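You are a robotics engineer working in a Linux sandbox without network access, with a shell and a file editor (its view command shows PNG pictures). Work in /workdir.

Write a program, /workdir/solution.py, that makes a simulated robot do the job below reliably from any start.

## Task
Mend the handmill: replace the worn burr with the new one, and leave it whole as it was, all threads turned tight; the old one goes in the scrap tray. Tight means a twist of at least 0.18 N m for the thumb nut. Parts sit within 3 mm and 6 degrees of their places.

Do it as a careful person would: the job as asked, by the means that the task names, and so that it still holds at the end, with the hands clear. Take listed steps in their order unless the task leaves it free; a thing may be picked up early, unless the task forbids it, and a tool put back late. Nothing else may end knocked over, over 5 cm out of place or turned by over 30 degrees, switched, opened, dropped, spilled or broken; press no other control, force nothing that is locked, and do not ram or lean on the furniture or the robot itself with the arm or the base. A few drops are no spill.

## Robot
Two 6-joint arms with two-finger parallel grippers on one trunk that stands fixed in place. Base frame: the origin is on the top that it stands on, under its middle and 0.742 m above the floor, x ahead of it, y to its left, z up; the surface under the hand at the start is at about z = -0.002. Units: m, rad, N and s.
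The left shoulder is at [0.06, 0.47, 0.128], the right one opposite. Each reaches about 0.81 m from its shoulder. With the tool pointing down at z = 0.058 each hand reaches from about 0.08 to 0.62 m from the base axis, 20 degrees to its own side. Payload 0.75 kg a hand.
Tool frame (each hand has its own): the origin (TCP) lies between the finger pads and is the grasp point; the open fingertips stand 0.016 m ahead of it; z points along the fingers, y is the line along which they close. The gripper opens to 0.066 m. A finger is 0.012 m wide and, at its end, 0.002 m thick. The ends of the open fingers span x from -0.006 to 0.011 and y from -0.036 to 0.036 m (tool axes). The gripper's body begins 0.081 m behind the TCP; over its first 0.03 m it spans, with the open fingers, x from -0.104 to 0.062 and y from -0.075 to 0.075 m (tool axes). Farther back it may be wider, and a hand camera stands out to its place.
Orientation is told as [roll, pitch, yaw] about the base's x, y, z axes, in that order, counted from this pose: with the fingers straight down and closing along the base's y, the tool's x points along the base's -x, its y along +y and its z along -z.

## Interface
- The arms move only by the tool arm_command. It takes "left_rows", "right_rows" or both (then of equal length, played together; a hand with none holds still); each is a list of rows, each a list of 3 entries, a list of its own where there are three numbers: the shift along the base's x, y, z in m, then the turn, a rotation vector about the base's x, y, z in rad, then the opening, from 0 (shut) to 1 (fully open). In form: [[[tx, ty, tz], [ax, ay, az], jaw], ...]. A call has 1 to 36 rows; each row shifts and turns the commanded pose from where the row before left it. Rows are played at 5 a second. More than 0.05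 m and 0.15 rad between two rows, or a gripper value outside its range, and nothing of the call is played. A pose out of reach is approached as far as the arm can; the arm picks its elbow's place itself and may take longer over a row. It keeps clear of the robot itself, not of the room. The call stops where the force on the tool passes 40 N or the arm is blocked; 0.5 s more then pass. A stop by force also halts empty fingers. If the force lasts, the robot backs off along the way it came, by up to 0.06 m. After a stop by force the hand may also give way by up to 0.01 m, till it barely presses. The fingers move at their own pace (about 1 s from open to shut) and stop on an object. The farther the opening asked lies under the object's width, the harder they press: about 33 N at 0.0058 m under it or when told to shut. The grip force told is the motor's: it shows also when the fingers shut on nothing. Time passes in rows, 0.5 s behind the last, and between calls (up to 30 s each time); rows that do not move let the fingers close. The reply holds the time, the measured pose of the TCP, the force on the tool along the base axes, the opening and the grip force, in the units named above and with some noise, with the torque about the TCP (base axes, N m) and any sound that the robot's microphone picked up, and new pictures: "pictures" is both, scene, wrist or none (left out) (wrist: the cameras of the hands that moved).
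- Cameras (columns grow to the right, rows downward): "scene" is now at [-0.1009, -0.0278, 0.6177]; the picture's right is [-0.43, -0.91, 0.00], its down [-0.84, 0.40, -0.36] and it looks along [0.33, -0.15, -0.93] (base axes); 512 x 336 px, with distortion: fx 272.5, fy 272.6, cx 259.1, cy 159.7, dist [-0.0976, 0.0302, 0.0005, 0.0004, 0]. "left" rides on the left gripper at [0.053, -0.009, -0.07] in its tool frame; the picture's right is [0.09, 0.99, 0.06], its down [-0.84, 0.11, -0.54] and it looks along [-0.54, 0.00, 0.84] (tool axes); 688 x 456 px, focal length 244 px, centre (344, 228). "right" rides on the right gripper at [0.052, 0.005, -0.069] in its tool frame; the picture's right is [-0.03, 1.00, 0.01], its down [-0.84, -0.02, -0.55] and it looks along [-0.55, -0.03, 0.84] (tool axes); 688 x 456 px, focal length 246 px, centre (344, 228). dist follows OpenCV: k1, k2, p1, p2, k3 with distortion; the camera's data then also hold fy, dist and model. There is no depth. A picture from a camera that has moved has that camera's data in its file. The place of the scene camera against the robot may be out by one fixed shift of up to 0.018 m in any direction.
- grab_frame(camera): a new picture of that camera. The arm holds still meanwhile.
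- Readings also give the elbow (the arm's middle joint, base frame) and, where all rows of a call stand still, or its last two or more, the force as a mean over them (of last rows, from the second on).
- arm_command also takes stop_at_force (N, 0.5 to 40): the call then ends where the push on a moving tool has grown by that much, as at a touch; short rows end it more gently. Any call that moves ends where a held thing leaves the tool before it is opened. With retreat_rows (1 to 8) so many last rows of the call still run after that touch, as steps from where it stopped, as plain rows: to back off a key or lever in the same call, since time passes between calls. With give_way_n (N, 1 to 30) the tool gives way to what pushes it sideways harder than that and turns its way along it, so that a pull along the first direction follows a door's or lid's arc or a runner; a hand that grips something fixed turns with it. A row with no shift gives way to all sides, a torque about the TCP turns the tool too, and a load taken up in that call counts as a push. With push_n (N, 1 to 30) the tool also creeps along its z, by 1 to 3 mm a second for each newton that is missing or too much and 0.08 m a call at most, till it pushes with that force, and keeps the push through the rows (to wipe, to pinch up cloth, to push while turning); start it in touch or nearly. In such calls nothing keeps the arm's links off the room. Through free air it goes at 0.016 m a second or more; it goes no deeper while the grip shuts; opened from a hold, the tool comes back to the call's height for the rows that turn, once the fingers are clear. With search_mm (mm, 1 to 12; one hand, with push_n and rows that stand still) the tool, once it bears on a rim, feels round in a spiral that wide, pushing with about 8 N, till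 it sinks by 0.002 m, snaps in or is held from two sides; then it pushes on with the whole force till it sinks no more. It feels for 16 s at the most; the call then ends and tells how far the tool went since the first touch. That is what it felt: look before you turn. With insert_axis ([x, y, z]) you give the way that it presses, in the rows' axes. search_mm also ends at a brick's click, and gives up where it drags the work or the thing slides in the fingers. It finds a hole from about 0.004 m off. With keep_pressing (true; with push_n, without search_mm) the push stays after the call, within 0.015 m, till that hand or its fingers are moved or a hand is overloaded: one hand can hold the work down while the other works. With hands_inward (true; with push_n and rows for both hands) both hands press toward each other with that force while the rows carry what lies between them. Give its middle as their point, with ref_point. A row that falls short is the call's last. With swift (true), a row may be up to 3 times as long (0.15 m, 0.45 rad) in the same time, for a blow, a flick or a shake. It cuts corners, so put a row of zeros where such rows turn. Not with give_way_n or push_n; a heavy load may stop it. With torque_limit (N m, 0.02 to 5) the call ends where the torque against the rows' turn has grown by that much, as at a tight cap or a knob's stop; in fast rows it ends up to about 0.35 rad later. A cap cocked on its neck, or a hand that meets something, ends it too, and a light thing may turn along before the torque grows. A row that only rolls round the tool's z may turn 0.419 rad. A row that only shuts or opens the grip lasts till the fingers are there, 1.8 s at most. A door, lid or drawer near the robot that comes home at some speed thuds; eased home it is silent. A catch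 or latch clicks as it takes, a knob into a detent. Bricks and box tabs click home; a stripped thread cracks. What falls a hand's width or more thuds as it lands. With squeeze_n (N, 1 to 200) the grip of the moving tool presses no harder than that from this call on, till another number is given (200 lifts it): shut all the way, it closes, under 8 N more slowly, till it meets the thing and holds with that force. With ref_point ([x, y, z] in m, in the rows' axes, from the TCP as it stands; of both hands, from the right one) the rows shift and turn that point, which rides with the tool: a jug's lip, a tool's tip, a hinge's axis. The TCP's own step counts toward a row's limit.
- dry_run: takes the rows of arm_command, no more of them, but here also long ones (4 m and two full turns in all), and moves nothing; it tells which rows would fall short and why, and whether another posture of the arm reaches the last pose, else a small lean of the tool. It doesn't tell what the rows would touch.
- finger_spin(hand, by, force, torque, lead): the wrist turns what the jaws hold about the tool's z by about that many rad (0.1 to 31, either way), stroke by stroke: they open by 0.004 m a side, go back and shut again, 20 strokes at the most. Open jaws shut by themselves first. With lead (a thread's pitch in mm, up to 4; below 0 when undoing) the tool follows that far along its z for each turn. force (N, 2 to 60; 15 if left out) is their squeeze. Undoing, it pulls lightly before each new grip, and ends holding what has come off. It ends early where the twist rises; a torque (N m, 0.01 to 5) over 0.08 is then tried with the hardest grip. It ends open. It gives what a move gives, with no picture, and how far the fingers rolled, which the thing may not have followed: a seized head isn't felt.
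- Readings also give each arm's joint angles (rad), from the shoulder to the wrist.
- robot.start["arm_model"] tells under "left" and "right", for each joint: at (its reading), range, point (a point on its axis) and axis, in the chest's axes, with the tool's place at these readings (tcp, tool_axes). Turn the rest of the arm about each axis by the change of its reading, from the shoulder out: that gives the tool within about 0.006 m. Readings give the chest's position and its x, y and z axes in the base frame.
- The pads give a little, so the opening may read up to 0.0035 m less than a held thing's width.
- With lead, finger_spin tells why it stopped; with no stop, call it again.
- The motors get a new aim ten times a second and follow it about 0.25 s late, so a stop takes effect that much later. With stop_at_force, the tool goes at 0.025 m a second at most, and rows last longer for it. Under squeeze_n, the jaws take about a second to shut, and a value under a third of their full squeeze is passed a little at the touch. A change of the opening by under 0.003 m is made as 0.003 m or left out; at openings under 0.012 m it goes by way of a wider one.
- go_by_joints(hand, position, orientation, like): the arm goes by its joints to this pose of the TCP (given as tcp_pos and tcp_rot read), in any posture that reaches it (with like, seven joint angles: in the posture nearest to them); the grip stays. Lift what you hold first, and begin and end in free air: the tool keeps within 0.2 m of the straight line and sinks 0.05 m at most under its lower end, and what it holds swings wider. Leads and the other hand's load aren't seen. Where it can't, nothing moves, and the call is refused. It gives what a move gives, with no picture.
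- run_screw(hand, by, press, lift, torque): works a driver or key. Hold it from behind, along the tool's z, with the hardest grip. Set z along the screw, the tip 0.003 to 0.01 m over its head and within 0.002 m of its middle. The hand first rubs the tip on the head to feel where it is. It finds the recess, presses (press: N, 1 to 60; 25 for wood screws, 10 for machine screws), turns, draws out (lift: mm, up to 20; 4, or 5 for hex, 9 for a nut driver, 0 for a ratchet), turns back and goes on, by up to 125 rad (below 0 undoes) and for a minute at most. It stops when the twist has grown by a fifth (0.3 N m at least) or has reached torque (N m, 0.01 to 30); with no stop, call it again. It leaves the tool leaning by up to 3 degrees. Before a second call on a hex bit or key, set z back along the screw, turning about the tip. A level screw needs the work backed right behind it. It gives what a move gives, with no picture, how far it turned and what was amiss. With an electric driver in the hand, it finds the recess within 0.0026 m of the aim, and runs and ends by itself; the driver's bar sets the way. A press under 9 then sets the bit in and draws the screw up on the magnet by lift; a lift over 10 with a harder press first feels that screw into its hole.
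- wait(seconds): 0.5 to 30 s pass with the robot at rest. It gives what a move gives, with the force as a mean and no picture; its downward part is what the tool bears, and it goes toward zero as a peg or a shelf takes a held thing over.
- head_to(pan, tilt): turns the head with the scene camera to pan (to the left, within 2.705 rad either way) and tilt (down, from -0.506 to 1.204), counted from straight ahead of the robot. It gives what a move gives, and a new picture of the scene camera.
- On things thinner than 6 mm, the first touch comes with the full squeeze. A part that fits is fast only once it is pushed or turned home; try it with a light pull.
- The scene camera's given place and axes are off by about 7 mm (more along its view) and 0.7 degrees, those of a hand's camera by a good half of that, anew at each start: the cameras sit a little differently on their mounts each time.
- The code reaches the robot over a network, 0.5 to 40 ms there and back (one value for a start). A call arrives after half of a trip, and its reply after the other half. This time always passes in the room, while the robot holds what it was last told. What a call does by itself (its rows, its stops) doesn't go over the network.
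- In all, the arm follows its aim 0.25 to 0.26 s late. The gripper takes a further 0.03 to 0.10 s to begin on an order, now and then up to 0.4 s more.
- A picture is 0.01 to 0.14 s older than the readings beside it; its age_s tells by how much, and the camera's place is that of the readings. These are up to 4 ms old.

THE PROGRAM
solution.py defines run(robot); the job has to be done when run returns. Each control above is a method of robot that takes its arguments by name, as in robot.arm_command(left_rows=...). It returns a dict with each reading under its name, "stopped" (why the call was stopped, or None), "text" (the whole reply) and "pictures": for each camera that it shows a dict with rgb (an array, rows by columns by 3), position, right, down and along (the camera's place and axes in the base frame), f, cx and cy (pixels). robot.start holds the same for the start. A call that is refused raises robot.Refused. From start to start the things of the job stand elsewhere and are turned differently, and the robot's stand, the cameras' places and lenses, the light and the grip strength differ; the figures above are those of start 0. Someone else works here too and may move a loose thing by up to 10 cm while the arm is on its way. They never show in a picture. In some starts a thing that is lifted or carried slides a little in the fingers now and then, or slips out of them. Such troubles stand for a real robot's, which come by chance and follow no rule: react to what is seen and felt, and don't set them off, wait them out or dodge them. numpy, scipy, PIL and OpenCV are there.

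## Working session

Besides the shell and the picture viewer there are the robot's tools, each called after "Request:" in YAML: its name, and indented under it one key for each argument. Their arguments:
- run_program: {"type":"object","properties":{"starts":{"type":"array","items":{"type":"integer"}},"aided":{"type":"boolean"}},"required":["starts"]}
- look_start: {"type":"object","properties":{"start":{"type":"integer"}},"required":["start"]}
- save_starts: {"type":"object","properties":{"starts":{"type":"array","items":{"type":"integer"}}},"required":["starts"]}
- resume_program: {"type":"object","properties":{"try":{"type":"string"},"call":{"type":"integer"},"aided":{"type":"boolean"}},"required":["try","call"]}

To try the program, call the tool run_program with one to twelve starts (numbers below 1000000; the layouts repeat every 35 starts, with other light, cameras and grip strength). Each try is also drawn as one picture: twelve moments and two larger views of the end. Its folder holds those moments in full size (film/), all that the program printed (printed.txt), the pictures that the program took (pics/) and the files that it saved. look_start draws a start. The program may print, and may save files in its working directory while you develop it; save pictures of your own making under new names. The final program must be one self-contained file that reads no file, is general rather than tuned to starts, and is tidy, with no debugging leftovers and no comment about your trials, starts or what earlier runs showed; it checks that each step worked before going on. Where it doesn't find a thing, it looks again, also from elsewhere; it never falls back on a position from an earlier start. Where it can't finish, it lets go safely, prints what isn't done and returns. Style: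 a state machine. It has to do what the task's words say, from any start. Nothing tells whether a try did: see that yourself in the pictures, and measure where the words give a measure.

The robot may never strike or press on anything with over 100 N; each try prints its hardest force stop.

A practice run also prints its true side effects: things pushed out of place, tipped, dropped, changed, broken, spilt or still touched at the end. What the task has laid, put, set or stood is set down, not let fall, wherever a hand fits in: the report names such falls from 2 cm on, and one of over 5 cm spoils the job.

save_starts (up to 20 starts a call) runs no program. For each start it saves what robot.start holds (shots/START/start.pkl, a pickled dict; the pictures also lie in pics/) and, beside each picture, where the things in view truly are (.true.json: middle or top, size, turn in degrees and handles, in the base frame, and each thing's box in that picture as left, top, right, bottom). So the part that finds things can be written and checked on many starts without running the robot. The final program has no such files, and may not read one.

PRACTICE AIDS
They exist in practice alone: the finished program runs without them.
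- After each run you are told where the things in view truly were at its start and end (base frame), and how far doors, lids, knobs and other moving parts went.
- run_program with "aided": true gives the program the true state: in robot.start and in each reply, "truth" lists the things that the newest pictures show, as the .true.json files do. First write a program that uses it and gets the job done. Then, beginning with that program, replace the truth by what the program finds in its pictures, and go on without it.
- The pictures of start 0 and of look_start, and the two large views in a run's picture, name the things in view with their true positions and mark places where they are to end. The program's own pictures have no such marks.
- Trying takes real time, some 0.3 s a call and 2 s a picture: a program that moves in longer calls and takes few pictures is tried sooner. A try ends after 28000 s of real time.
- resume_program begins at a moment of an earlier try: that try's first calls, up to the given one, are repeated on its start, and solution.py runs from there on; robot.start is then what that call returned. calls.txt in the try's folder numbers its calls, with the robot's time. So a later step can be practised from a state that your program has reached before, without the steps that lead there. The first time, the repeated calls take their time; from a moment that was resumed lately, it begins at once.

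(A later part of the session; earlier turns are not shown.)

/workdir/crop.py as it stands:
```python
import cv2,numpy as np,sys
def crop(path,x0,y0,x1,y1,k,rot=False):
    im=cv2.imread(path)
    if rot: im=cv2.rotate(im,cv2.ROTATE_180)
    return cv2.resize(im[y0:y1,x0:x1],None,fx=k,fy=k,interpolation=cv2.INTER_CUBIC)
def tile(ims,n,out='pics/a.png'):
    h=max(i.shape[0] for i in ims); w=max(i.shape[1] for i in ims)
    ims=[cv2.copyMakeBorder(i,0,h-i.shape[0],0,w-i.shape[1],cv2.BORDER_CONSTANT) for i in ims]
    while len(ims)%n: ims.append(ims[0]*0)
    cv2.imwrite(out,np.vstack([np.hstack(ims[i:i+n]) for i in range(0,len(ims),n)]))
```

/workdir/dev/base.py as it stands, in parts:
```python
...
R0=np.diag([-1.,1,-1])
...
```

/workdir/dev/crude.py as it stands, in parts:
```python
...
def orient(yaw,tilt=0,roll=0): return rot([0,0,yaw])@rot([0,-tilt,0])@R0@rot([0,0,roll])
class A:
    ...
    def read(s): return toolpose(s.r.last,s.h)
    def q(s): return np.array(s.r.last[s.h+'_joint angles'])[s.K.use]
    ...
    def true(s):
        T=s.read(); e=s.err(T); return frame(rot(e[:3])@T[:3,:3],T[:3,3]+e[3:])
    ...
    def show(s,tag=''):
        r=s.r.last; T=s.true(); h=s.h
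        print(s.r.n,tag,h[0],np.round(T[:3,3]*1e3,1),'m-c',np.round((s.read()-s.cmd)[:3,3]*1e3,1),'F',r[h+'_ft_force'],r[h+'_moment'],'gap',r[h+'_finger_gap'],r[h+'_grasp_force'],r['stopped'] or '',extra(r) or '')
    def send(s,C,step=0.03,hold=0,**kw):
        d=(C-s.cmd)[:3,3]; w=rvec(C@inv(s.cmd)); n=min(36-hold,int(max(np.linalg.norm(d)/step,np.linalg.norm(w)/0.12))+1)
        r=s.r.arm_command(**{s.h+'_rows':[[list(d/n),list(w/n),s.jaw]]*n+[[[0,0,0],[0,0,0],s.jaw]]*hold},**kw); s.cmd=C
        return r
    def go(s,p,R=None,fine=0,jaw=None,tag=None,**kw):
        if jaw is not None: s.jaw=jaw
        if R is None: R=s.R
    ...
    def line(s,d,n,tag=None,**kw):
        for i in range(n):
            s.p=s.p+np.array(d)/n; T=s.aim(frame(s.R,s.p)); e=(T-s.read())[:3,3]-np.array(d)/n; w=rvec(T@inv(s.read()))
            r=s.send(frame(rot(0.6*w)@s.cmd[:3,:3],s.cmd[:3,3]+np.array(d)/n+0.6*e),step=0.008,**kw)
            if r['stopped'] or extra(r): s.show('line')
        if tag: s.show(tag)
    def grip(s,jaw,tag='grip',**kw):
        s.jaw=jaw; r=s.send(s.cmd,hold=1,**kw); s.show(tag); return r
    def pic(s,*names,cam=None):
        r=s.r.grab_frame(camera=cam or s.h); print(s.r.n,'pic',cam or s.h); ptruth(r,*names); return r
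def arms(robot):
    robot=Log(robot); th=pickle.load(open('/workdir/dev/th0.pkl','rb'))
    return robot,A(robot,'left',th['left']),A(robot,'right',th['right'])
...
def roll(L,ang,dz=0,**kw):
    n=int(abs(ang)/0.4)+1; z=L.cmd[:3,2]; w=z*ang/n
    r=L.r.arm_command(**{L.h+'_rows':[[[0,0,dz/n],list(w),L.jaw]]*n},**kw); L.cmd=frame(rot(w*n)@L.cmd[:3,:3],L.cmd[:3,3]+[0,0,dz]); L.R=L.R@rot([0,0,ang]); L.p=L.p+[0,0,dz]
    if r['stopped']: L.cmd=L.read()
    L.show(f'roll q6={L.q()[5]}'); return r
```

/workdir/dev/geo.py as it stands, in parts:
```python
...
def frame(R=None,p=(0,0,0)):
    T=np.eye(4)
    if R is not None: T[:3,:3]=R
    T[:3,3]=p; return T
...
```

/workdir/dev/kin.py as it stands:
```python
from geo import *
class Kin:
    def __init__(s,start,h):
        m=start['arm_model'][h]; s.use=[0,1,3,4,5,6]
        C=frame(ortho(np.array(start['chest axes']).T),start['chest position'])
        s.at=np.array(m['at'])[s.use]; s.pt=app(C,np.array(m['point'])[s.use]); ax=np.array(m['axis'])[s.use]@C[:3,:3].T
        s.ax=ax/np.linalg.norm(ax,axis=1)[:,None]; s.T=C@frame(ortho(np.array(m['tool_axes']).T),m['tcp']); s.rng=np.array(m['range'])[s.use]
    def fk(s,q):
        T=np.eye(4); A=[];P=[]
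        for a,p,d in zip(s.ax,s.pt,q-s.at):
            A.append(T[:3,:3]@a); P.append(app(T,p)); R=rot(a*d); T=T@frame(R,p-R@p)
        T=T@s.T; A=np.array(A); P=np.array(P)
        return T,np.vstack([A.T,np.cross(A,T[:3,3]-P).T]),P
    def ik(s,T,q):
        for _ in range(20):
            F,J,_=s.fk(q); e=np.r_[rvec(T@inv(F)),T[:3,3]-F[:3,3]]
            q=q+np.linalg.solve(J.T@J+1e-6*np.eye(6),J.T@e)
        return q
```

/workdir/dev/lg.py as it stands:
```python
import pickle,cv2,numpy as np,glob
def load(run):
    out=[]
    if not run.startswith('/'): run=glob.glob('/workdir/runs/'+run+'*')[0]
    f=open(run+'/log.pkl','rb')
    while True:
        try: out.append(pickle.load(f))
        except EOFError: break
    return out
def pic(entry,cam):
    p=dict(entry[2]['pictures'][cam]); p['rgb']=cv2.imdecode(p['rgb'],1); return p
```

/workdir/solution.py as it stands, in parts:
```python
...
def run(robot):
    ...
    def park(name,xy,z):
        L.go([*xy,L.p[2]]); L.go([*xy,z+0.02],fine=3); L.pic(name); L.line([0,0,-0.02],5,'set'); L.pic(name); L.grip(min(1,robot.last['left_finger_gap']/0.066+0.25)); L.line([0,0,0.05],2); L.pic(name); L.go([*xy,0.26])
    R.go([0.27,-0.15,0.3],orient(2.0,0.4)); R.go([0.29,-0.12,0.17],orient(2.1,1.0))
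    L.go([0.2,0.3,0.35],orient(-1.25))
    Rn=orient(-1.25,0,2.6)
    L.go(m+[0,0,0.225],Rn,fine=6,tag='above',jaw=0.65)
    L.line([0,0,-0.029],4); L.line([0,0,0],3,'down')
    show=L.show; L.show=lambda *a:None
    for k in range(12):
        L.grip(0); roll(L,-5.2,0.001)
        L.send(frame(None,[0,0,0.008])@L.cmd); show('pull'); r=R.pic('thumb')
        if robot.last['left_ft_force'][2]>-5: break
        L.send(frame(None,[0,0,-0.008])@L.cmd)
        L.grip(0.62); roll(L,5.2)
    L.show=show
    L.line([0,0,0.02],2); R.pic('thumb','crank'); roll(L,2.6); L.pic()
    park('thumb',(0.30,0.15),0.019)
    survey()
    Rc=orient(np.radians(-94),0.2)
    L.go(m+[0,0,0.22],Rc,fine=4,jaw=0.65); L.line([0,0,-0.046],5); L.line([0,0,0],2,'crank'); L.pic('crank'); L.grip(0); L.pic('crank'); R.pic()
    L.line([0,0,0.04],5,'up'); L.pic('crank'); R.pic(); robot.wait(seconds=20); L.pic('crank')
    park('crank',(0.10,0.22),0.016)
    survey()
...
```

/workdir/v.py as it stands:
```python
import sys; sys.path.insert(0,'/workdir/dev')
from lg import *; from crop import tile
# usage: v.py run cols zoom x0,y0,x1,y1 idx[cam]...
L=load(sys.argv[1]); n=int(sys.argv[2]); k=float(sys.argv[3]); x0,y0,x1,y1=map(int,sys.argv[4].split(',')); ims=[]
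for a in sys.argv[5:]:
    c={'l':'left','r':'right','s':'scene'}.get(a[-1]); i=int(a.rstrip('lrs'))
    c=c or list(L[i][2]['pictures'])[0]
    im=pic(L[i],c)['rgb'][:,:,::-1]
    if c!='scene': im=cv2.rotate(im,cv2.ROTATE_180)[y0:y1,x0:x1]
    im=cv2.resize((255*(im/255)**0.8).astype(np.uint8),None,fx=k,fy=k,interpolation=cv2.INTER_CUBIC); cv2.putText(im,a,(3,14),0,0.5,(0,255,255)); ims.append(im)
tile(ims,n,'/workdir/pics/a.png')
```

Request:
run_program:
  starts: [0]
  aided: true

```text
start 0: the program ran to its end; ended at 370 s after 306 calls; force stops 23, the hardest at 66 N; side effects: none; picture: runs/009_start0/film.png
truly, at the start (base frame, m): new burr middle [0.119, -0.178, 0.005], turned -20.0 degrees; runner with its shaft middle [0.205, 0.031, 0.129], turned -94.0 degrees; brass hopper middle [0.205, 0.031, 0.11], turned -94.0 degrees; crank middle [0.203, -0.01, 0.18], turned -94.0 degrees; thumb nut middle [0.205, 0.031, 0.181], turned -42.0 degrees; scrap tray top [0.039, -0.295, 0.002], turned -98.0 degrees; leaflet middle [0.471, 0.281, 0.127], turned -105.0 degrees; sealed herb jar middle [0.525, -0.231, 0.072], turned -132.0 degrees; sealed herb jar middle [0.537, -0.362, 0.072], turned -65.0 degrees; scrap tray middle [0.039, -0.295, 0.009], turned -98.0 degrees
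truly, at the end (base frame, m): new burr middle [0.119, -0.178, 0.005], turned -20.0 degrees; runner with its shaft middle [0.205, 0.032, 0.129], turned -113.0 degrees; brass hopper middle [0.205, 0.032, 0.11], turned -95.0 degrees; crank middle [0.189, -0.007, 0.178], turned -113.0 degrees; thumb nut middle [0.205, 0.031, 0.185], turned 40.0 degrees; scrap tray top [0.039, -0.295, 0.002], turned -98.0 degrees; sealed herb jar middle [0.525, -0.231, 0.072], turned -132.0 degrees; scrap tray middle [0.039, -0.295, 0.009], turned -98.0 degrees; sealed herb jar middle [0.537, -0.362, 0.072], turned -65.0 degrees
l passed its limit at 41 N (the readings are from after the stop); the commanded pose is now the measured one ['stops so far: 22, the hardest at 66 N', 'stopped in row 11 (left hand): the force on the tool passed its limit at 41 N (the readings are from after the stop); the commanded pose is now the measured one']
293 pic left
294 grip l [173.   71.9 159.2] m-c [ 665.  -386.   819.9] F [0.4, -0.3, 3.1] [0.05, 0.0, -0.02] gap 0.0156 0.0  ['stops so far: 22, the hardest at 66 N']
295 line l [168.5  78.6 159.8] m-c [ 716.5 -407.8  883.5] F [-0.1, 0.3, 0.9] [-0.02, -0.04, 0.02] gap 0.0161 0.0 stopped in row 11 (left hand): the force on the tool passed its limit at 42 N (the readings are from after the stop); the commanded pose is now the measured one ['stops so far: 23, the hardest at 66 N', 'stopped in row 11 (left hand): the force on the tool passed its limit at 42 N (the readings are from after the stop); the commanded pose is now the measured one']
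296 line l [116.  100.9 116.6] m-c [ 717.1 -410.3  888.1] F [-0.2, -0.1, 0.9] [-0.05, -0.02, 0.04] gap 0.0161 0.2  ['stops so far: 23, the hardest at 66 N']
297 pic left
298 None l [396.8 -72.7 519.9] m-c [ 316.2 -192.4  267.1] F [-2.0, 5.2, -2.9] [-0.03, -0.04, 0.05] gap 0.0161 0.0  ['left hand out of reach, approached as far as the arm can: row 15 (row 15: the arm is stretched; short by 0.008 m and 0.017 rad)', 'stops so far: 23, the hardest at 66 N']
299 None l [395.7 -70.6 527.4] m-c [ 197.6 -124.3  287.5] F [-1.1, 0.7, 1.0] [0.01, 0.02, 0.02] gap 0.0658 0.1  ['left hand out of reach, approached as far as the arm can: row 1 (row 1: the arm is stretched; short by 0.02 m and 0.105 rad)', 'stops so far: 23, the hardest at 66 N']
300 pic left
301 None l [391.  -51.8 476.5] m-c [ 200.4 -128.1  277.9] F [2.2, -6.0, 1.5] [0.06, 0.02, -0.02] gap 0.0658 0.1  ['stops so far: 23, the hardest at 66 N']
302 pic left
303 None l [395.3 -49.2 471.4] m-c [ 177.5 -150.   293.6] F [3.5, -6.3, 0.8] [0.04, 0.03, 0.03] gap 0.0658 0.0  ['left hand out of reach, approached as far as the arm can: row 2 (row 2: joint 6 at its end (1 is at the shoulder); short by 0.009 m and 0.105 rad)', 'stops so far: 23, the hardest at 66 N']
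304 pic left
305 None l [368.3 -73.  509. ] m-c [ 189.8 -129.7  291.7] F [0.0, 4.0, -1.0] [-0.05, -0.05, -0.06] gap 0.0658 0.2  ['left hand out of reach, approached as far as the arm can: row 7 (row 7: the arm is stretched; short by 0.008 m and 0.122 rad)', 'stops so far: 23, the hardest at 66 N']
306 pic left
```

```bash
cd /workdir; python3 - <<'EOF'
import re
s=open('runs/009_start0/printed.txt').read()
s=re.sub(r' pic (.)\w+\n',r'\1 ',s); s=re.sub(r'm-c \[.*?\] ','',s); s=re.sub(r' +',' ',s)
print(s[:5200])
EOF
```

```text
9 above l [204.6 31.2 224.5] F [1.3, -5.5, 0.9] [-0.07, -0.05, -0.02] gap 0.043 0.1 
16 down l [203.9 32.3 195.9] F [-0.7, -0.4, -0.9] [-0.07, 0.02, 0.02] gap 0.043 0.0 
19 pull l [204.8 32. 196.8] F [-0.7, 3.8, -12.0] [-0.18, -0.07, -0.08] gap 0.0278 32.9 
20r T thumb [0.205, 0.031, 0.182] -105.0 0 [0.174, 0.19]
26 pull l [205. 32.7 203.4] F [-0.5, 4.4, -10.8] [-0.21, -0.09, -0.1] gap 0.0271 33.5 
27r T thumb [0.205, 0.031, 0.183] -178.0 0 [0.175, 0.191]
33 pull l [205.2 33. 204.6] F [-0.9, 5.5, -11.5] [-0.13, -0.2, -0.09] gap 0.0271 33.0 
34r T thumb [0.205, 0.031, 0.184] 122.0 0 [0.176, 0.192]
40 pull l [204.9 31.9 205.8] F [0.0, 3.8, -11.2] [-0.15, -0.12, -0.09] gap 0.0269 32.7 
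41r T thumb [0.205, 0.031, 0.185] 62.0 0 [0.177, 0.193]
47 pull l [206.2 34.7 215.3] F [-1.5, 6.0, -2.5] [-0.05, -0.08, -0.01] gap 0.0 18.7 
48r T thumb [0.205, 0.031, 0.185] 71.0 0 [0.177, 0.193]
51r T thumb [0.205, 0.031, 0.185] 71.0 0 [0.177, 0.193]
 T crank [0.202, -0.01, 0.179] -94.0 7 [0.15, 0.207]
52 roll q6=0.042 l [203.8 26.8 217.9] F [0.1, -4.3, 0.0] [-0.03, -0.07, 0.05] gap 0.0 19.4 
53l 59l T thumb [0.205, 0.031, 0.185] 71.0 0 [0.177, 0.193]
64 set l [300. 150.1 19.3] F [1.1, -0.4, 2.4] [0.1, 0.0, 0.0] gap 0.0 19.0 
65l T thumb [0.205, 0.031, 0.185] 71.0 0 [0.177, 0.193]
66 grip l [299.3 150.4 18.3] F [0.3, -1.1, 0.9] [0.07, 0.0, 0.01] gap 0.0161 0.0 
69l T thumb [0.205, 0.031, 0.185] 71.0 0 [0.177, 0.193]
72l 74l 76l 78l 88 crank l [206. 31.8 175.6] F [0.0, -0.7, 2.4] [0.1, 0.02, 0.01] gap 0.043 0.0 
89l T crank [0.202, -0.01, 0.179] -94.0 7 [0.15, 0.207]
90 grip l [205.2 31.8 173.8] F [-0.1, 2.1, 1.5] [-0.13, 0.04, 0.02] gap 0.0281 32.8 
91l T crank [0.202, -0.01, 0.179] -94.0 6 [0.15, 0.207]
92r 97 up l [205.3 32.7 202.7] F [-0.6, 5.3, -20.5] [-0.02, -0.12, 0.0] gap 0.0271 32.5 
98l T crank [0.202, -0.009, 0.179] -95.0 6 [0.15, 0.207]
99r 101l T crank [0.202, -0.009, 0.179] -95.0 6 [0.15, 0.207]
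102 None l [164.5 103.2 227.9] F [0.3, -1.0, -0.1] [0.1, -0.03, 0.02] gap 0.0 26.5 stopped in row 4 (left hand): the held thing left the tool; the commanded pose is now the measured one ['stopped in row 4 (left hand): the held thing left the tool; the commanded pose is now the measured one']
107l T crank [0.202, -0.009, 0.179] -95.0 6 [0.15, 0.207]
112 set l [ 99.7 219.7 16.4] F [-0.7, -0.6, 2.5] [0.07, 0.01, 0.03] gap 0.0 26.1 
113l T crank [0.202, -0.009, 0.179] -95.0 6 [0.15, 0.207]
114 grip l [ 99.4 220.2 15.6] F [-1.0, -1.2, 1.1] [0.09, 0.02, 0.03] gap 0.0161 0.0 
117l T crank [0.202, -0.009, 0.179] -95.0 6 [0.15, 0.207]
119 None l [235.7 -22.9 260.9] F [-0.4, 0.6, 0.3] [0.03, 0.07, -0.07] gap 0.066 0.2 ['left hand out of reach, approached as far as the arm can: row 6 (row 6: the arm is stretched; short by 0.023 m and 0.052 rad)']
120l 122l 124l 126l 139 hopper l [190.5 74.8 153.9] F [0.1, 3.9, -0.3] [-0.06, -0.01, -0.06] gap 0.0202 0.1 
140l T brass [0.205, 0.031, 0.11] -94.0 0 [0.068, 0.152]
141 grip l [187.5 72. 154. ] F [-1.0, 1.1, 0.0] [-0.2, -0.06, -0.13] gap 0.001 32.9 
142l T brass [0.206, 0.033, 0.11] -87.0 1 [0.068, 0.153]
143r 147 line l [196.1 75.2 209.4] F [-0.5, -0.2, -2.7] [-0.12, 0.03, 0.03] gap 0.0 24.5 stopped in row 3 (left hand): the held thing left the tool; the commanded pose is now the measured one ['stopped in row 3 (left hand): the held thing left the tool; the commanded pose is now the measured one']
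148 up l [194.9 75.6 214.9] F [-0.7, 2.9, -2.6] [-0.05, -0.06, 0.08] gap 0.0 24.5 
149l T brass [0.205, 0.031, 0.11] -97.0 0 [0.068, 0.152]
150r 155 up l [190.4 72.5 287.7] F [-1.4, 5.9, -4.2] [-0.07, 0.0, -0.03] gap 0.0 25.1 
156l T brass [0.205, 0.031, 0.11] -97.0 0 [0.068, 0.152]
157r 159l T brass [0.205, 0.031, 0.11] -97.0 0 [0.068, 0.152]
165l T brass [0.205, 0.031, 0.11] -97.0 0 [0.068, 0.152]
170 set l [219.8 270.4 85.7] F [-1.1, 0.1, 2.4] [0.05, 0.05, -0.03] gap 0.0 24.6 
171l T brass [0.205, 0.031, 0.11] -97.0 0 [0.068, 0.152]
172 grip l [219.5 270.9 84.3] F [0.2, 0.6, 0.5] [-0.04, -0.05, 0.0] gap 0.0161 0.0 
175l T brass [0.205, 0.031, 0.11] -97.0 0 [0.068, 0.152]
178l 180l 182l 184l 197 runner l [205. 32. 145.4] F [-0.7, 1.4, 0.1] [-0.04, -0.02, 0.03] gap 0.043 0.1 
198l T runner [0.205, 0.031, 0.129] -94.0 0 [0.087, 0.171]
199 grip l [204.8 31.8 145.4] F [-0.6, 1.7, 0.7] [-0.05, -0.06, 0.06] gap 0.0221 32.2 
200l T runner [0.205, 0.031, 0.129] -94.0 0 [0.087, 0.171]
201r 205 line l [202.7 36.6 159. ] F [-0.7, 0.0, 0.7] [0.13, 0.04, 0.03] gap 0.0242 33.0 stopped in row 4 (left hand): the force on the tool passed its limit at 44 N (the readings are from after the stop); the commanded pose is now the measured one ['stops so far: 1, the hardest at 44 N', 'stopped in row 4 (left hand): the force on the tool passed its limit at 44 N (the readings are from after the stop); the commanded pose is now the measured one']
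206 line l [202.2 38.4 159.8] F [0.3, -1.7, -17.8] [0.08, -0.04, 0.03] gap 0.0242 32.8 ['stops so far: 1, the hardest at 44 N']
207 line l [201.1 42.6 165.1] F [-2.2, 7.6, -29.3] [0.01, 0.02, -0.02] gap 0.0242 33.4 ['stops so far: 1, the hardest at 44 N']
207 up l [201.1 42.6 165.1] F [-2.2, 7.6, -29.3] [0.01, 0.02, -0.02] gap 0.0242 33.4 ['stops so far: 1, the hardest at 44
```

```bash
cd /workdir; python3 - <<'EOF'
s=open('dev/crude.py').read()
s=s.replace("**kw); s.cmd=C\n","**kw); s.cmd=C\n        if r['stopped']:\n            s.cmd=s.read(); s.show('STOP'); s.pic(cam='left'); s.pic(cam='right'); raise SystemExit\n")
open('dev/crude.py','w').write(s)
s=open('solution.py').read()
s=s.replace("""        L.send(frame(None,[0,0,0.008])@L.cmd); show('pull'); r=R.pic('thumb')
        if robot.last['left_ft_force'][2]>-5: break
        L.send(frame(None,[0,0,-0.008])@L.cmd)
        L.grip(0.62); roll(L,5.2)
""","""        z0=L.true()[2,3]
        if k>4:
            L.send(frame(None,[0,0,0.006])@L.cmd); show('pull'); r=R.pic('thumb')
            if L.true()[2,3]>z0+0.002: break
            L.send(frame(None,[0,0,-0.006])@L.cmd)
        L.grip(0.62); roll(L,5.2); L.line([0,0,0],2)
    else: return
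""")
s=s.replace("L.go([*xy,L.p[2]]);","L.go([*xy,L.p[2]],orient(np.arctan2(xy[1]-.47,xy[0]-.06)+1.25)@R0@L.R);")
open('solution.py','w').write(s)
EOF
cat > pr.py <<'EOF'
import re,sys,glob
s=open(glob.glob('/workdir/runs/'+sys.argv[1]+'*')[0]+'/printed.txt').read()
s=re.sub(r' pic (.)\w+\n',r'\1 ',s); s=re.sub(r'm-c \[.*?\] ','',s); s=re.sub(r' +',' ',s)
print(s[int(sys.argv[2]):int(sys.argv[3])])
EOF
```

```text
(no output)
```

Request:
run_program:
  starts: [0]
  aided: true

```text
start 0: the program ran to its end; ended at 361 s after 315 calls; force stops 1, the hardest at 57 N; side effects: the hand isn't clear of quern crank; picture: runs/010_start0/film.png
truly, at the start (base frame, m): new burr middle [0.119, -0.178, 0.005], turned -20.0 degrees; runner with its shaft middle [0.205, 0.031, 0.129], turned -94.0 degrees; brass hopper middle [0.205, 0.031, 0.11], turned -94.0 degrees; crank middle [0.203, -0.01, 0.18], turned -94.0 degrees; thumb nut middle [0.205, 0.031, 0.181], turned -42.0 degrees; scrap tray top [0.039, -0.295, 0.002], turned -98.0 degrees; leaflet middle [0.471, 0.281, 0.127], turned -105.0 degrees; sealed herb jar middle [0.525, -0.231, 0.072], turned -132.0 degrees; sealed herb jar middle [0.537, -0.362, 0.072], turned -65.0 degrees; scrap tray middle [0.039, -0.295, 0.009], turned -98.0 degrees
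truly, at the end (base frame, m): new burr middle [0.119, -0.178, 0.005], turned -20.0 degrees; runner with its shaft middle [0.331, 0.051, 0.04], turned -80.0 degrees; brass hopper middle [0.251, 0.239, 0.04], turned -66.0 degrees; crank middle [0.092, 0.193, 0.021], turned -105.0 degrees; thumb nut middle [0.301, 0.151, 0.006], turned 109.0 degrees; worn burr middle [0.081, 0.112, 0.005], turned -105.0 degrees; scrap tray top [0.039, -0.295, 0.002], turned -98.0 degrees; sealed herb jar middle [0.525, -0.231, 0.072], turned -132.0 degrees; scrap tray middle [0.039, -0.295, 0.009], turned -98.0 degrees; sealed herb jar middle [0.537, -0.362, 0.072], turned -65.0 degrees; leaflet middle [0.471, 0.281, 0.127], turned -105.0 degrees
88 32.6  
274 pic left
    T worn [0.205, 0.031, 0.081] -94.0 0 [0.075, 0.087]
275 pic right
281 up l [202.7  35.7 148.9] m-c [ -3.6   4.8 -14.7] F [0.7, -0.3, -5.9] [-0.06, -0.03, -0.01] gap 0.0533 32.9  
282 pic left
    T worn [0.205, 0.029, 0.135] -94.0 2 [0.128, 0.143]
283 pic right
289 up l [204.9  36.2 208.9] m-c [ -0.4   3.2 -15.8] F [1.1, -0.1, -4.6] [-0.06, -0.07, -0.06] gap 0.0533 32.7  
290 pic left
    T worn [0.208, 0.029, 0.195] -94.0 2 [0.188, 0.203]
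291 pic right
296 None l [ 81.  122.6  87.2] m-c [  3.9   9.  190.8] F [-1.5, -0.2, -0.3] [0.13, -0.05, 0.03] gap 0.0533 32.5  ["left hand out of reach, approached as far as the arm can: row 1 (row 1: the arm can't take that pose from this posture; short by 0.021 m and 0.0 rad)"]
297 pic left
    T worn [0.079, 0.115, 0.071] -109.0 2 [0.063, 0.078]
298 line l [ 80.8 123.2  83.4] m-c [  4.1  10.9 224. ] F [-0.9, 0.0, 0.0] [0.12, -0.02, 0.05] gap 0.0533 32.7  ["left hand out of reach, approached as far as the arm can: row 1 (row 1: the arm can't take that pose from this posture; short by 0.004 m and 0.0 rad)"]
302 set l [ 80.5 119.5  18. ] m-c [  4.8   7.6 229.6] F [0.7, 3.4, 8.1] [0.14, -0.18, 0.13] gap 0.0533 32.5  
303 pic left
    T worn [0.082, 0.112, 0.005] -105.0 0 [-0.002, 0.011]
304 grip l [ 80.2 118.8  18.4] m-c [  4.5   6.9 230. ] F [-1.8, 0.2, 0.9] [0.07, 0.02, 0.0] gap 0.066 0.0  
307 pic left
    T worn [0.081, 0.112, 0.005] -105.0 0 [-0.002, 0.011]
308 None l [ 80.6 123.3  76.6] m-c [   1.3    1.8 -184.9] F [0.2, -0.1, -3.2] [-0.07, -0.02, 0.02] gap 0.066 0.1  ["left hand out of reach, approached as far as the arm can: row 1 (row 1: the arm can't take that pose from this posture; short by 0.008 m and 0.0 rad)"]
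309 None l [ 80.4 122.7  77. ] m-c [-117.5   66.6 -166.4] F [-0.8, 0.6, -2.3] [-0.06, 0.01, 0.03] gap 0.066 0.1  ["left hand out of reach, approached as far as the arm can: row 1 (row 1: the arm can't take that pose from this posture; short by 0.016 m and 0.105 rad)"]
310 pic left
312 pic left
313 STOP l [ 62.6 149.   55.7] m-c [0. 0. 0.] F [1.4, 4.8, 8.2] [1.21, -0.12, -0.01] gap 0.066 0.1 stopped in row 4 (left hand): the force on the tool passed its limit at 57 N (the readings are from after the stop); the commanded pose is now the measured one ['stops so far: 1, the hardest at 57 N', 'stopped in row 4 (left hand): the force on the tool passed its limit at 57 N (the readings are from after the stop); the commanded pose is now the measured one']
314 pic left
315 pic right
```

```bash
cd /workdir; python3 pr.py 010 0 6000
```

```text
10 above l [205.9 31.5 225.2] F [1.6, -3.3, -0.6] [0.07, 0.06, -0.06] gap 0.043 0.1 
17 down l [204.8 31.6 196.6] F [0.5, -2.3, 0.0] [0.03, 0.07, 0.03] gap 0.043 0.1 
50 pull l [204.5 30.8 202. ] F [-1.0, 5.8, -8.1] [-0.14, -0.11, -0.07] gap 0.0271 33.0 
51r T thumb [0.205, 0.031, 0.187] -61.0 0 [0.179, 0.195]
59 pull l [204.6 30.9 210.5] F [-2.7, 6.6, -2.6] [-0.06, -0.07, -0.07] gap 0.0271 33.0 
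60r T thumb [0.205, 0.031, 0.194] -121.0 0 [0.187, 0.202]
63r T thumb [0.205, 0.031, 0.208] -121.0 1 [0.2, 0.216]
 T crank [0.202, -0.01, 0.179] -94.0 7 [0.15, 0.207]
64 roll q6=0.047 l [206.4 27. 217.1] F [1.2, -7.6, 2.1] [0.04, -0.02, 0.05] gap 0.0271 32.7 
65l 71l T thumb [0.301, 0.15, 0.022] 109.0 1 [0.014, 0.03]
76 set l [300.8 150.4 22.5] F [-1.1, 1.5, 6.9] [0.07, 0.09, -0.06] gap 0.0271 32.8 
77l T thumb [0.301, 0.151, 0.006] 109.0 1 [-0.002, 0.014]
78 grip l [300.8 150.4 22.5] F [0.4, 1.4, 0.5] [-0.02, -0.02, -0.01] gap 0.0432 0.1 
81l T thumb [0.301, 0.151, 0.006] 109.0 0 [-0.002, 0.014]
84l 86l 88l 90l 100 crank l [205.1 31.4 174. ] F [0.5, -1.0, 2.2] [0.05, 0.06, -0.02] gap 0.043 0.1 
101l T crank [0.202, -0.01, 0.179] -94.0 7 [0.15, 0.207]
102 grip l [205. 31.5 174. ] F [-0.6, 2.0, 0.9] [-0.04, 0.02, 0.06] gap 0.0281 33.0 
103l T crank [0.202, -0.01, 0.179] -94.0 7 [0.15, 0.207]
104r 109 up l [205.2 30.7 212.2] F [1.1, -0.1, -3.7] [-0.01, -0.06, -0.05] gap 0.0281 32.8 
110l T crank [0.202, -0.011, 0.217] -94.0 6 [0.189, 0.245]
111r 113l T crank [0.203, -0.011, 0.218] -94.0 6 [0.19, 0.246]
119l T crank [0.091, 0.179, 0.037] -103.0 9 [0.007, 0.068]
124 set l [ 99.8 219.1 16.3] F [0.2, -0.3, 2.7] [-0.01, 0.11, -0.03] gap 0.0281 33.3 
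125l T crank [0.091, 0.179, 0.023] -103.0 3 [-0.002, 0.048]
126 grip l [ 99.4 220. 15.4] F [-1.6, -0.2, 1.5] [0.08, -0.03, -0.01] gap 0.0451 0.1 
129l T crank [0.091, 0.18, 0.021] -103.0 0 [-0.002, 0.043]
132l 134l 136l 138l 151 hopper l [189.5 75.5 156.7] F [-0.7, 3.7, -0.7] [0.01, 0.04, 0.04] gap 0.0192 0.1 
152l T brass [0.205, 0.031, 0.11] -94.0 0 [0.068, 0.152]
153 grip l [189.5 73.9 157.7] F [-0.8, 2.6, 0.0] [-0.11, 0.0, 0.02] gap 0.001 33.1 
154l T brass [0.208, 0.034, 0.111] -86.0 3 [0.067, 0.156]
155r 160 up l [192.4 71.5 215.3] F [-0.1, 1.0, -5.9] [0.07, -0.03, -0.12] gap 0.001 33.0 
161l T brass [0.211, 0.033, 0.167] -86.0 3 [0.123, 0.212]
162r 167 up l [190.6 73.4 290.1] F [-2.5, 5.9, -7.1] [0.08, 0.01, 0.04] gap 0.001 32.5 
168l T brass [0.209, 0.035, 0.243] -86.0 3 [0.198, 0.287]
169r 171l T brass [0.209, 0.035, 0.243] -86.0 3 [0.198, 0.287]
176l T brass [0.25, 0.24, 0.058] -66.0 3 [0.013, 0.102]
181 set l [219.8 269.2 88.1] F [-0.6, 1.4, 6.0] [0.27, -0.16, 0.05] gap 0.001 33.4 
182l T brass [0.251, 0.239, 0.041] -66.0 1 [-0.002, 0.085]
183 grip l [219.9 268.7 87.9] F [0.4, -2.1, 0.5] [0.03, 0.03, 0.05] gap 0.018 0.1 
186l T brass [0.251, 0.239, 0.04] -66.0 0 [-0.002, 0.082]
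189l 191l 193l 195l 207 runner l [204.1 31.4 146.7] F [-0.7, 1.2, 1.2] [0.03, 0.02, 0.06] gap 0.043 0.0 
208l T runner [0.205, 0.032, 0.129] -94.0 0 [0.087, 0.171]
209 grip l [204.6 31.5 146.7] F [-0.9, 0.8, 2.0] [0.16, -0.11, 0.02] gap 0.0211 33.1 
210l T runner [0.205, 0.032, 0.129] -93.0 0 [0.087, 0.171]
211r 217 up l [205.5 30.8 205.4] F [-0.5, 2.2, -6.4] [0.02, 0.01, -0.04] gap 0.0211 32.8 
218l T runner [0.206, 0.031, 0.188] -94.0 0 [0.146, 0.23]
219r 225 up l [203.2 29.7 263.3] F [-0.2, -0.8, -6.9] [-0.1, 0.02, 0.04] gap 0.0211 32.8 
226l T runner [0.203, 0.03, 0.246] -94.0 1 [0.203, 0.289]
227r 229l T runner [0.203, 0.03, 0.247] -94.0 1 [0.204, 0.29]
 T worn [0.205, 0.031, 0.081] -94.0 0 [0.075, 0.087]
235l T runner [0.33, 0.051, 0.06] -79.0 2 [0.017, 0.103]
240 set l [330.6 50.2 59.1] F [-0.8, 0.4, -1.4] [0.02, 0.03, 0.05] gap 0.0211 33.2 
241l T runner [0.331, 0.05, 0.042] -79.0 2 [-0.002, 0.085]
242 grip l [330.9 48.5 59.9] F [1.0, -2.6, 0.3] [0.07, 0.04, 0.01] gap 0.0372 0.0 
245l T runner [0.331, 0.051, 0.04] -80.0 0 [-0.002, 0.082]
248l 250l 252l 254l 271 burr l [203.1 36.7 89.2] F [-0.8, -1.1, 2.1] [0.1, 0.05, -0.01] gap 0.066 0.0 
272l T worn [0.205, 0.031, 0.081] -94.0 0 [0.075, 0.087]
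273 grip l [203.9 36.9 89.4] F [-0.5, 5.4, 7.1] [0.01, 0.38, -0.33] gap 0.0588 32.6 
274l T worn [0.205, 0.031, 0.081] -94.0 0 [0.075, 0.087]
275r 281 up l [202.7 35.7 148.9] F [0.7, -0.3, -5.9] [-0.06, -0.03, -0.01] gap 0.0533 32.9 
282l T worn [0.205, 0.029, 0.135] -94.0 2 [0.128, 0.143]
283r 289 up l [204.9 36.2 208.9] F [1.1, -0.1, -4.6] [-0.06, -0.07, -0.06] gap 0.0533 32.7 
290l T worn [0.208, 0.029, 0.195] -94.0 2 [0.188, 0.203]
291r 296 None l [ 81. 122.6 87.2] F [-1.5, -0.2, -0.3] [0.13, -0.05, 0.03] gap 0.0533 32.5 ["left hand out of reach, approached as far as the arm can: row 1 (row 1: the arm can't take that pose from this posture; short by 0.021 m and 0.0 rad)"]
297l T worn [0.079, 0.115, 0.071] -109.0 2 [0.063, 0.078]
298 line l [ 80.8 123.2 83.4] F [-0.9, 0.0, 0.0] [0.12, -0.02, 0.05] gap 0.0533 32.7 ["left hand out of reach, approached as far as the arm can: row 1 (row 1: the arm can't take that pose from this posture; short by 0.004 m and 0.0 rad)"]
302 set l [ 80.5 119.5 18. ] F [0.7, 3.4, 8.1] [0.14, -0.18, 0.13] gap 0.0533 32.5 
303l T worn [0.082, 0.112, 0.005] -105.0 0 [-0.002, 0.011]
304 grip l [ 80.2 118.8 18.4] F [-1.8, 0.2, 0.9] [0.07, 0.02, 0.0] gap 0.066 0.0 
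307l T worn [0.081, 0.112, 0.005] -105.0 0 [-0.002, 0.011]
308 None l [ 80.6 123.3 76.6] F [0.2, -0.1, -3.2] [-0.07, -0.02, 0.02] gap 0.066 0.1 ["left hand out of reach, approached as far as the arm can: row 1 (row 1: the arm can't take that pose from this posture; short by 0.008 m and 0.0 rad)"]
309 None l [ 80.4 122.7 77. ] F [-0.8, 0.6, -2.3] [-0.06, 0.01, 0.03] gap 0.066 0.1 ["left hand out of reach, approached as far as the arm can: row 1 (row 1: the arm can't take that pose from this posture; short by 0.016 m and 0.105 rad)"]
310l 312l 313 STOP l [ 62.6 149. 55.7] F [1.4, 4.8, 8.2] [1.21, -0.12, -0.01] gap 0.066 0.1 stopped in row 4 (left hand): the force on the tool passed its limit a
```

```bash
cd /workdir; python3 v.py 010 4 1.5 200,90,500,370 63 65 84 86 110 111 132 134 168 189 191 226 248 250 282 290
```

```text
(no output)
```

View /workdir/pics/a.png

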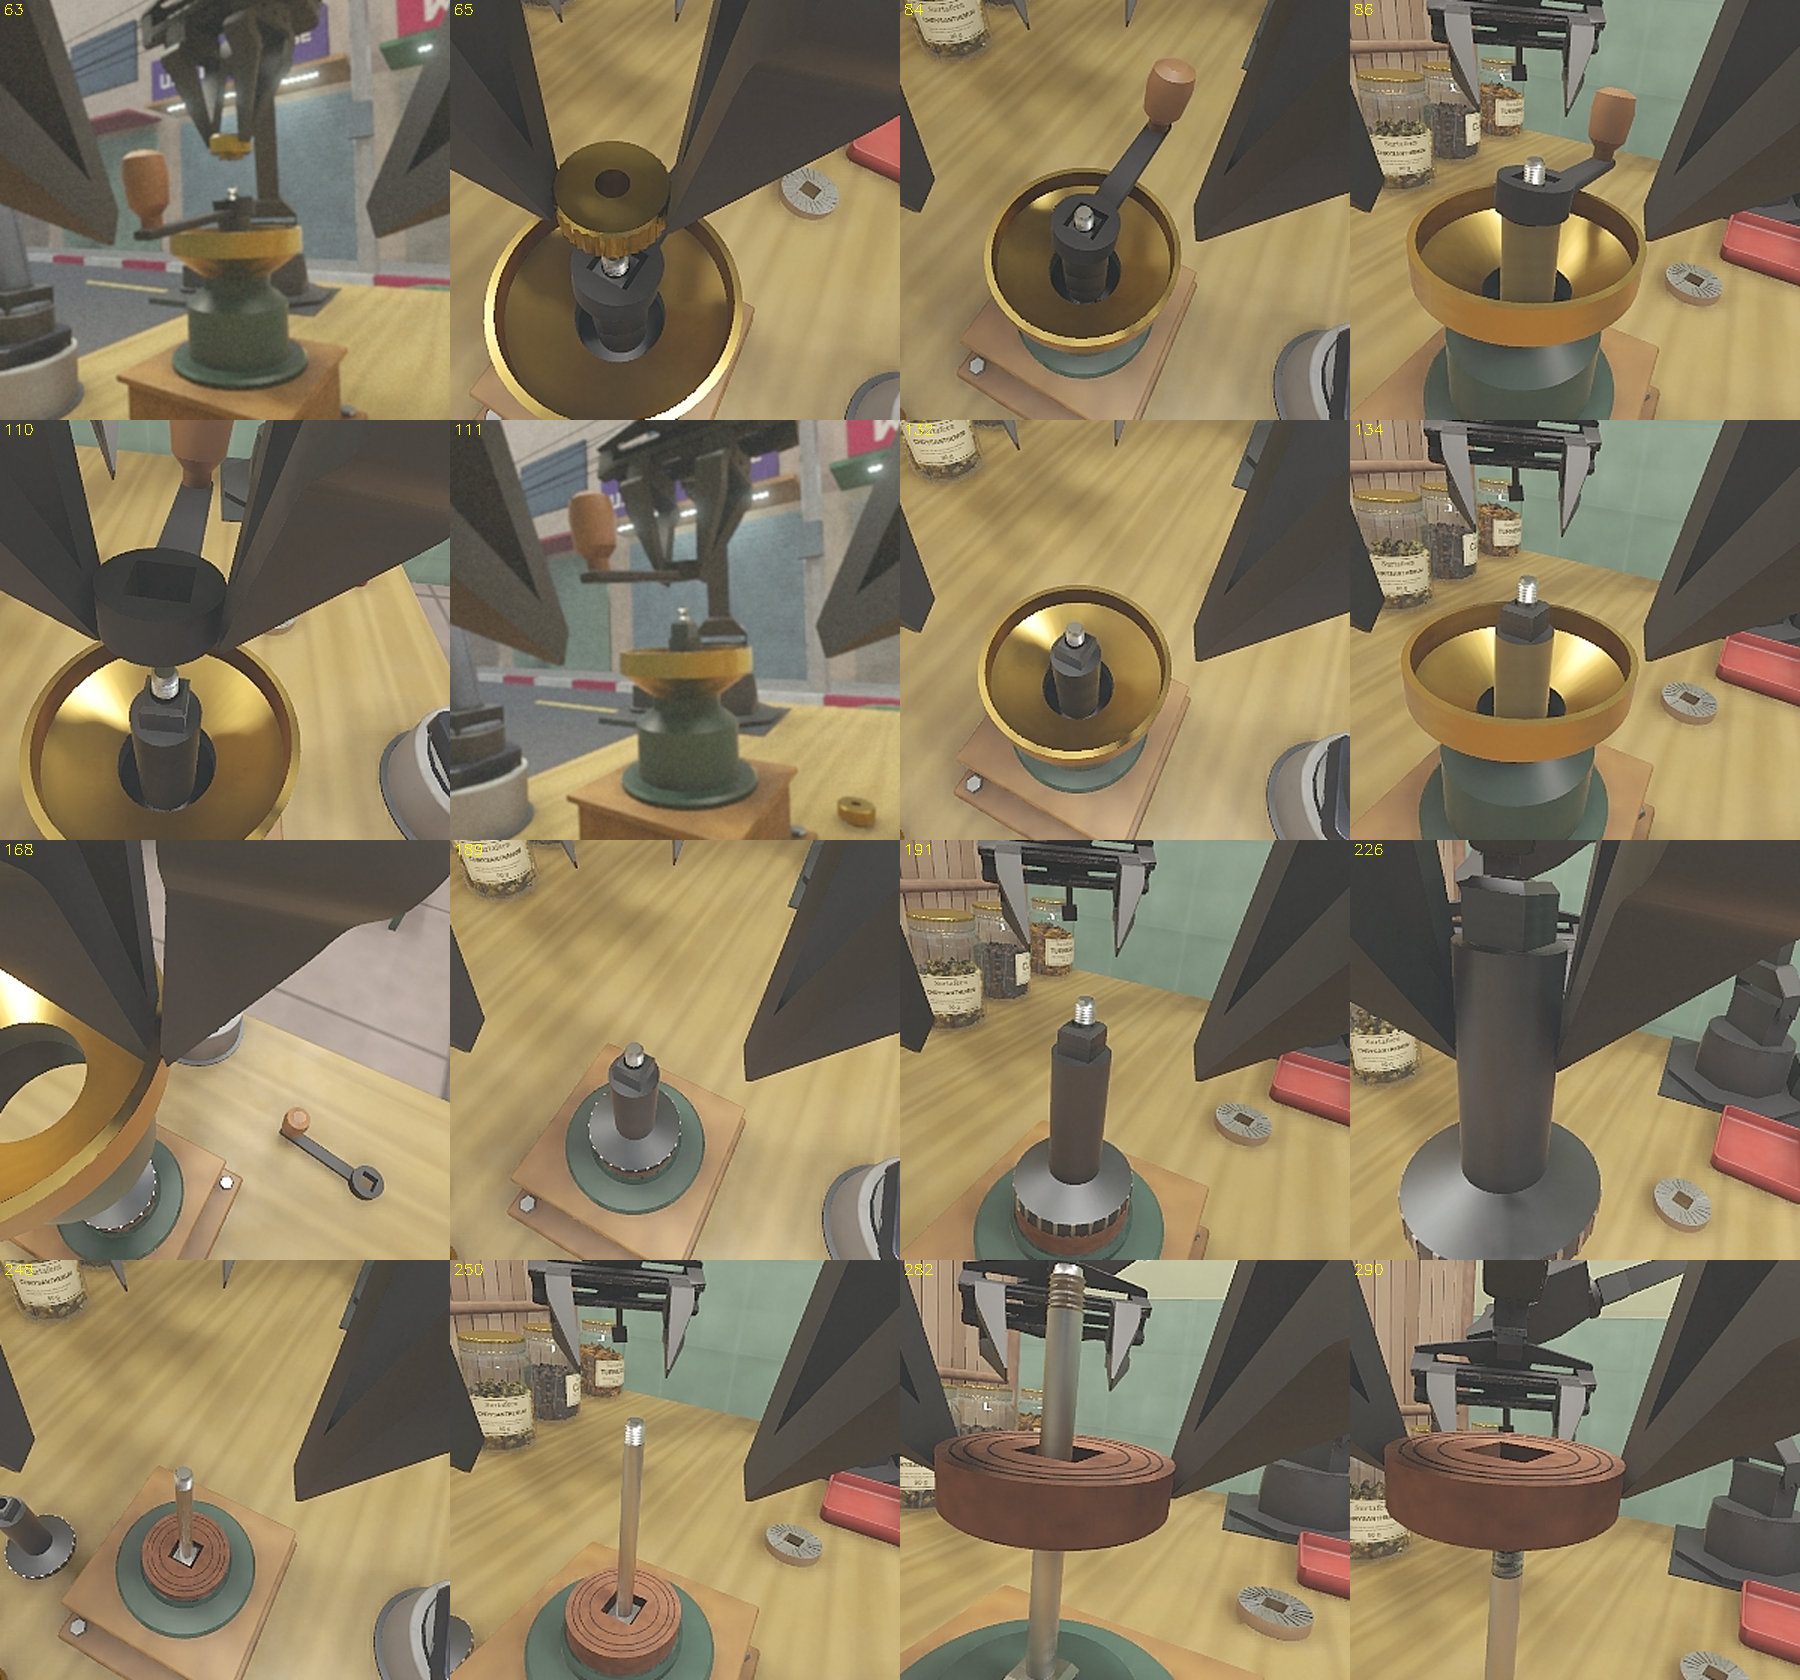

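```bash
cd /workdir
cat > solution.py <<'EOF'
import sys; sys.path.insert(0,'/workdir/dev')
from crude import *
def run(robot):
    robot,L,R=arms(robot)
    L.K=Kin(robot.start,'left'); R.K=Kin(robot.start,'right')
    L.go([0.15,0.25,0.35],orient(-1.25))
    R.go([0.3,-0.1,0.33],orient(1.0,0.6)); R.go([0.33,-0.02,0.26],orient(1.0,0.6))
    for A in (R,L):
        if A is L:
            R.go([0.3,-0.3,0.33],orient(0.6,0.2)); L.go([0.17,0.06,0.26],orient(-1.3))
        q0=A.K.ik(A.cmd,A.q()); qm0=A.K.ik(A.read(),A.q()); rows=[]
        for d in list(range(0,-31,-5))+list(range(-27,16,3))+list(range(12,-31,-3)):
            A.send(A.K.fk(q0+d*1e-3)[0],step=0.0015); qm=A.K.ik(A.read(),A.q()); rows.append(np.r_[d,(qm-q0)*1e3])
        np.save(A.h,rows)
EOF
```

```text
(no output)
```

Request:
run_program:
  starts: [0,1,2]
  aided: true

```text
start 0: the program ran to its end; ended at 92 s after 79 calls; force stops 0; side effects: none; picture: runs/011_start0/film.png
truly, at the start (base frame, m): new burr middle [0.119, -0.178, 0.005], turned -20.0 degrees; runner with its shaft middle [0.205, 0.031, 0.129], turned -94.0 degrees; brass hopper middle [0.205, 0.031, 0.11], turned -94.0 degrees; crank middle [0.203, -0.01, 0.18], turned -94.0 degrees; thumb nut middle [0.205, 0.031, 0.181], turned -42.0 degrees; scrap tray top [0.039, -0.295, 0.002], turned -98.0 degrees; leaflet middle [0.471, 0.281, 0.127], turned -105.0 degrees; sealed herb jar middle [0.525, -0.231, 0.072], turned -132.0 degrees; sealed herb jar middle [0.537, -0.362, 0.072], turned -65.0 degrees; scrap tray middle [0.039, -0.295, 0.009], turned -98.0 degrees
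truly, at the end (base frame, m): new burr middle [0.119, -0.178, 0.005], turned -20.0 degrees; runner with its shaft middle [0.205, 0.031, 0.129], turned -94.0 degrees; brass hopper middle [0.205, 0.031, 0.11], turned -94.0 degrees; crank middle [0.203, -0.01, 0.18], turned -94.0 degrees; thumb nut middle [0.205, 0.031, 0.181], turned -42.0 degrees; scrap tray top [0.039, -0.295, 0.002], turned -98.0 degrees; sealed herb jar middle [0.525, -0.231, 0.072], turned -132.0 degrees; sealed herb jar middle [0.537, -0.362, 0.072], turned -65.0 degrees; leaflet middle [0.471, 0.281, 0.127], turned -105.0 degrees; sealed herb jar middle [0.536, -0.525, 0.072], turned -113.0 degrees; scrap tray middle [0.039, -0.295, 0.009], turned -98.0 degrees

start 1: the program ran to its end; ended at 92 s after 79 calls; force stops 0; side effects: none; picture: runs/011_start1/film.png
truly, at the start (base frame, m): new burr middle [0.355, -0.324, 0.004], turned -52.0 degrees; runner with its shaft middle [0.149, 0.002, 0.125], turned -83.0 degrees; brass hopper middle [0.149, 0.002, 0.106], turned -83.0 degrees; crank middle [0.154, -0.036, 0.176], turned -83.0 degrees; thumb nut middle [0.149, 0.002, 0.174], turned -83.0 degrees; scrap tray top [0.248, -0.15, 0.001], turned 95.0 degrees; leaflet middle [0.347, 0.38, 0.124], turned -72.0 degrees; sealed herb jar middle [0.511, -0.353, 0.07], turned -41.0 degrees; sealed herb jar middle [0.562, -0.497, 0.07], turned -56.0 degrees; sealed herb jar middle [0.544, -0.169, 0.07], turned -96.0 degrees; scrap tray middle [0.248, -0.15, 0.008], turned 95.0 degrees
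truly, at the end (base frame, m): new burr middle [0.355, -0.324, 0.004], turned -52.0 degrees; runner with its shaft middle [0.149, 0.002, 0.125], turned -83.0 degrees; brass hopper middle [0.149, 0.002, 0.106], turned -83.0 degrees; crank middle [0.154, -0.036, 0.176], turned -83.0 degrees; thumb nut middle [0.149, 0.002, 0.174], turned -83.0 degrees; scrap tray top [0.248, -0.15, 0.001], turned 95.0 degrees; sealed herb jar middle [0.511, -0.353, 0.07], turned -41.0 degrees; scrap tray middle [0.248, -0.15, 0.008], turned 95.0 degrees; sealed herb jar middle [0.544, -0.169, 0.07], turned -96.0 degrees; leaflet middle [0.347, 0.38, 0.124], turned -72.0 degrees; sealed herb jar middle [0.562, -0.497, 0.07], turned -56.0 degrees

start 2: the program ran to its end; ended at 95 s after 79 calls; force stops 0; side effects: none; picture: runs/011_start2/film.png
truly, at the start (base frame, m): new burr middle [0.135, -0.15, 0.003], turned -140.0 degrees; runner with its shaft middle [0.122, 0.082, 0.124], turned -91.0 degrees; brass hopper middle [0.122, 0.082, 0.105], turned -91.0 degrees; crank middle [0.121, 0.042, 0.174], turned -91.0 degrees; thumb nut middle [0.122, 0.082, 0.174], turned 164.0 degrees; scrap tray top [0.01, -0.249, 0.001], turned -86.0 degrees; leaflet middle [0.419, 0.331, 0.136], turned -102.0 degrees; sealed herb jar middle [0.473, -0.173, 0.069], turned -133.0 degrees; sealed herb jar middle [0.493, -0.297, 0.069], turned -86.0 degrees; scrap tray middle [0.01, -0.249, 0.007], turned -86.0 degrees
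truly, at the end (base frame, m): new burr middle [0.135, -0.15, 0.003], turned -140.0 degrees; runner with its shaft middle [0.122, 0.082, 0.124], turned -91.0 degrees; brass hopper middle [0.122, 0.082, 0.105], turned -91.0 degrees; crank middle [0.121, 0.042, 0.174], turned -91.0 degrees; thumb nut middle [0.122, 0.082, 0.174], turned 164.0 degrees; scrap tray top [0.01, -0.249, 0.001], turned -86.0 degrees; sealed herb jar middle [0.493, -0.297, 0.069], turned -86.0 degrees; sealed herb jar middle [0.473, -0.173, 0.069], turned -133.0 degrees; sealed herb jar middle [0.467, -0.439, 0.069], turned -101.0 degrees; leaflet middle [0.419, 0.331, 0.136], turned -102.0 degrees; scrap tray middle [0.01, -0.249, 0.007], turned -86.0 degrees
```

```bash
cd /workdir; python3 -c "
import numpy as np,glob,cv2
from crop import tile
ims=[]
for d in sorted(glob.glob('runs/01[123]*')):
  for h in ('left','right'):
    a=np.load(d+'/'+h+'.npy')
    for j in range(6):
        im=np.full((200,200,3),255,np.uint8); f=lambda c,m:(int(125+3.5*c),int(80-3.5*m))
        for k in range(-40,41,10): cv2.line(im,f(-40,-40+k),f(30,30+k),(200,200,200) if k else (0,200,0))
        for p,q in zip(a[:-1],a[1:]): cv2.line(im,f(p[0],p[j+1]),f(q[0],q[j+1]),(255,0,0)); cv2.circle(im,f(q[0],q[j+1]),2,(0,0,255),-1)
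        cv2.putText(im,d[-1]+h[0]+str(j+1),(2,12),0,0.45,0); cv2.rectangle(im,(0,0),(199,199),0); ims.append(im)
tile(ims,6)
"
```

```text
(no output)
```

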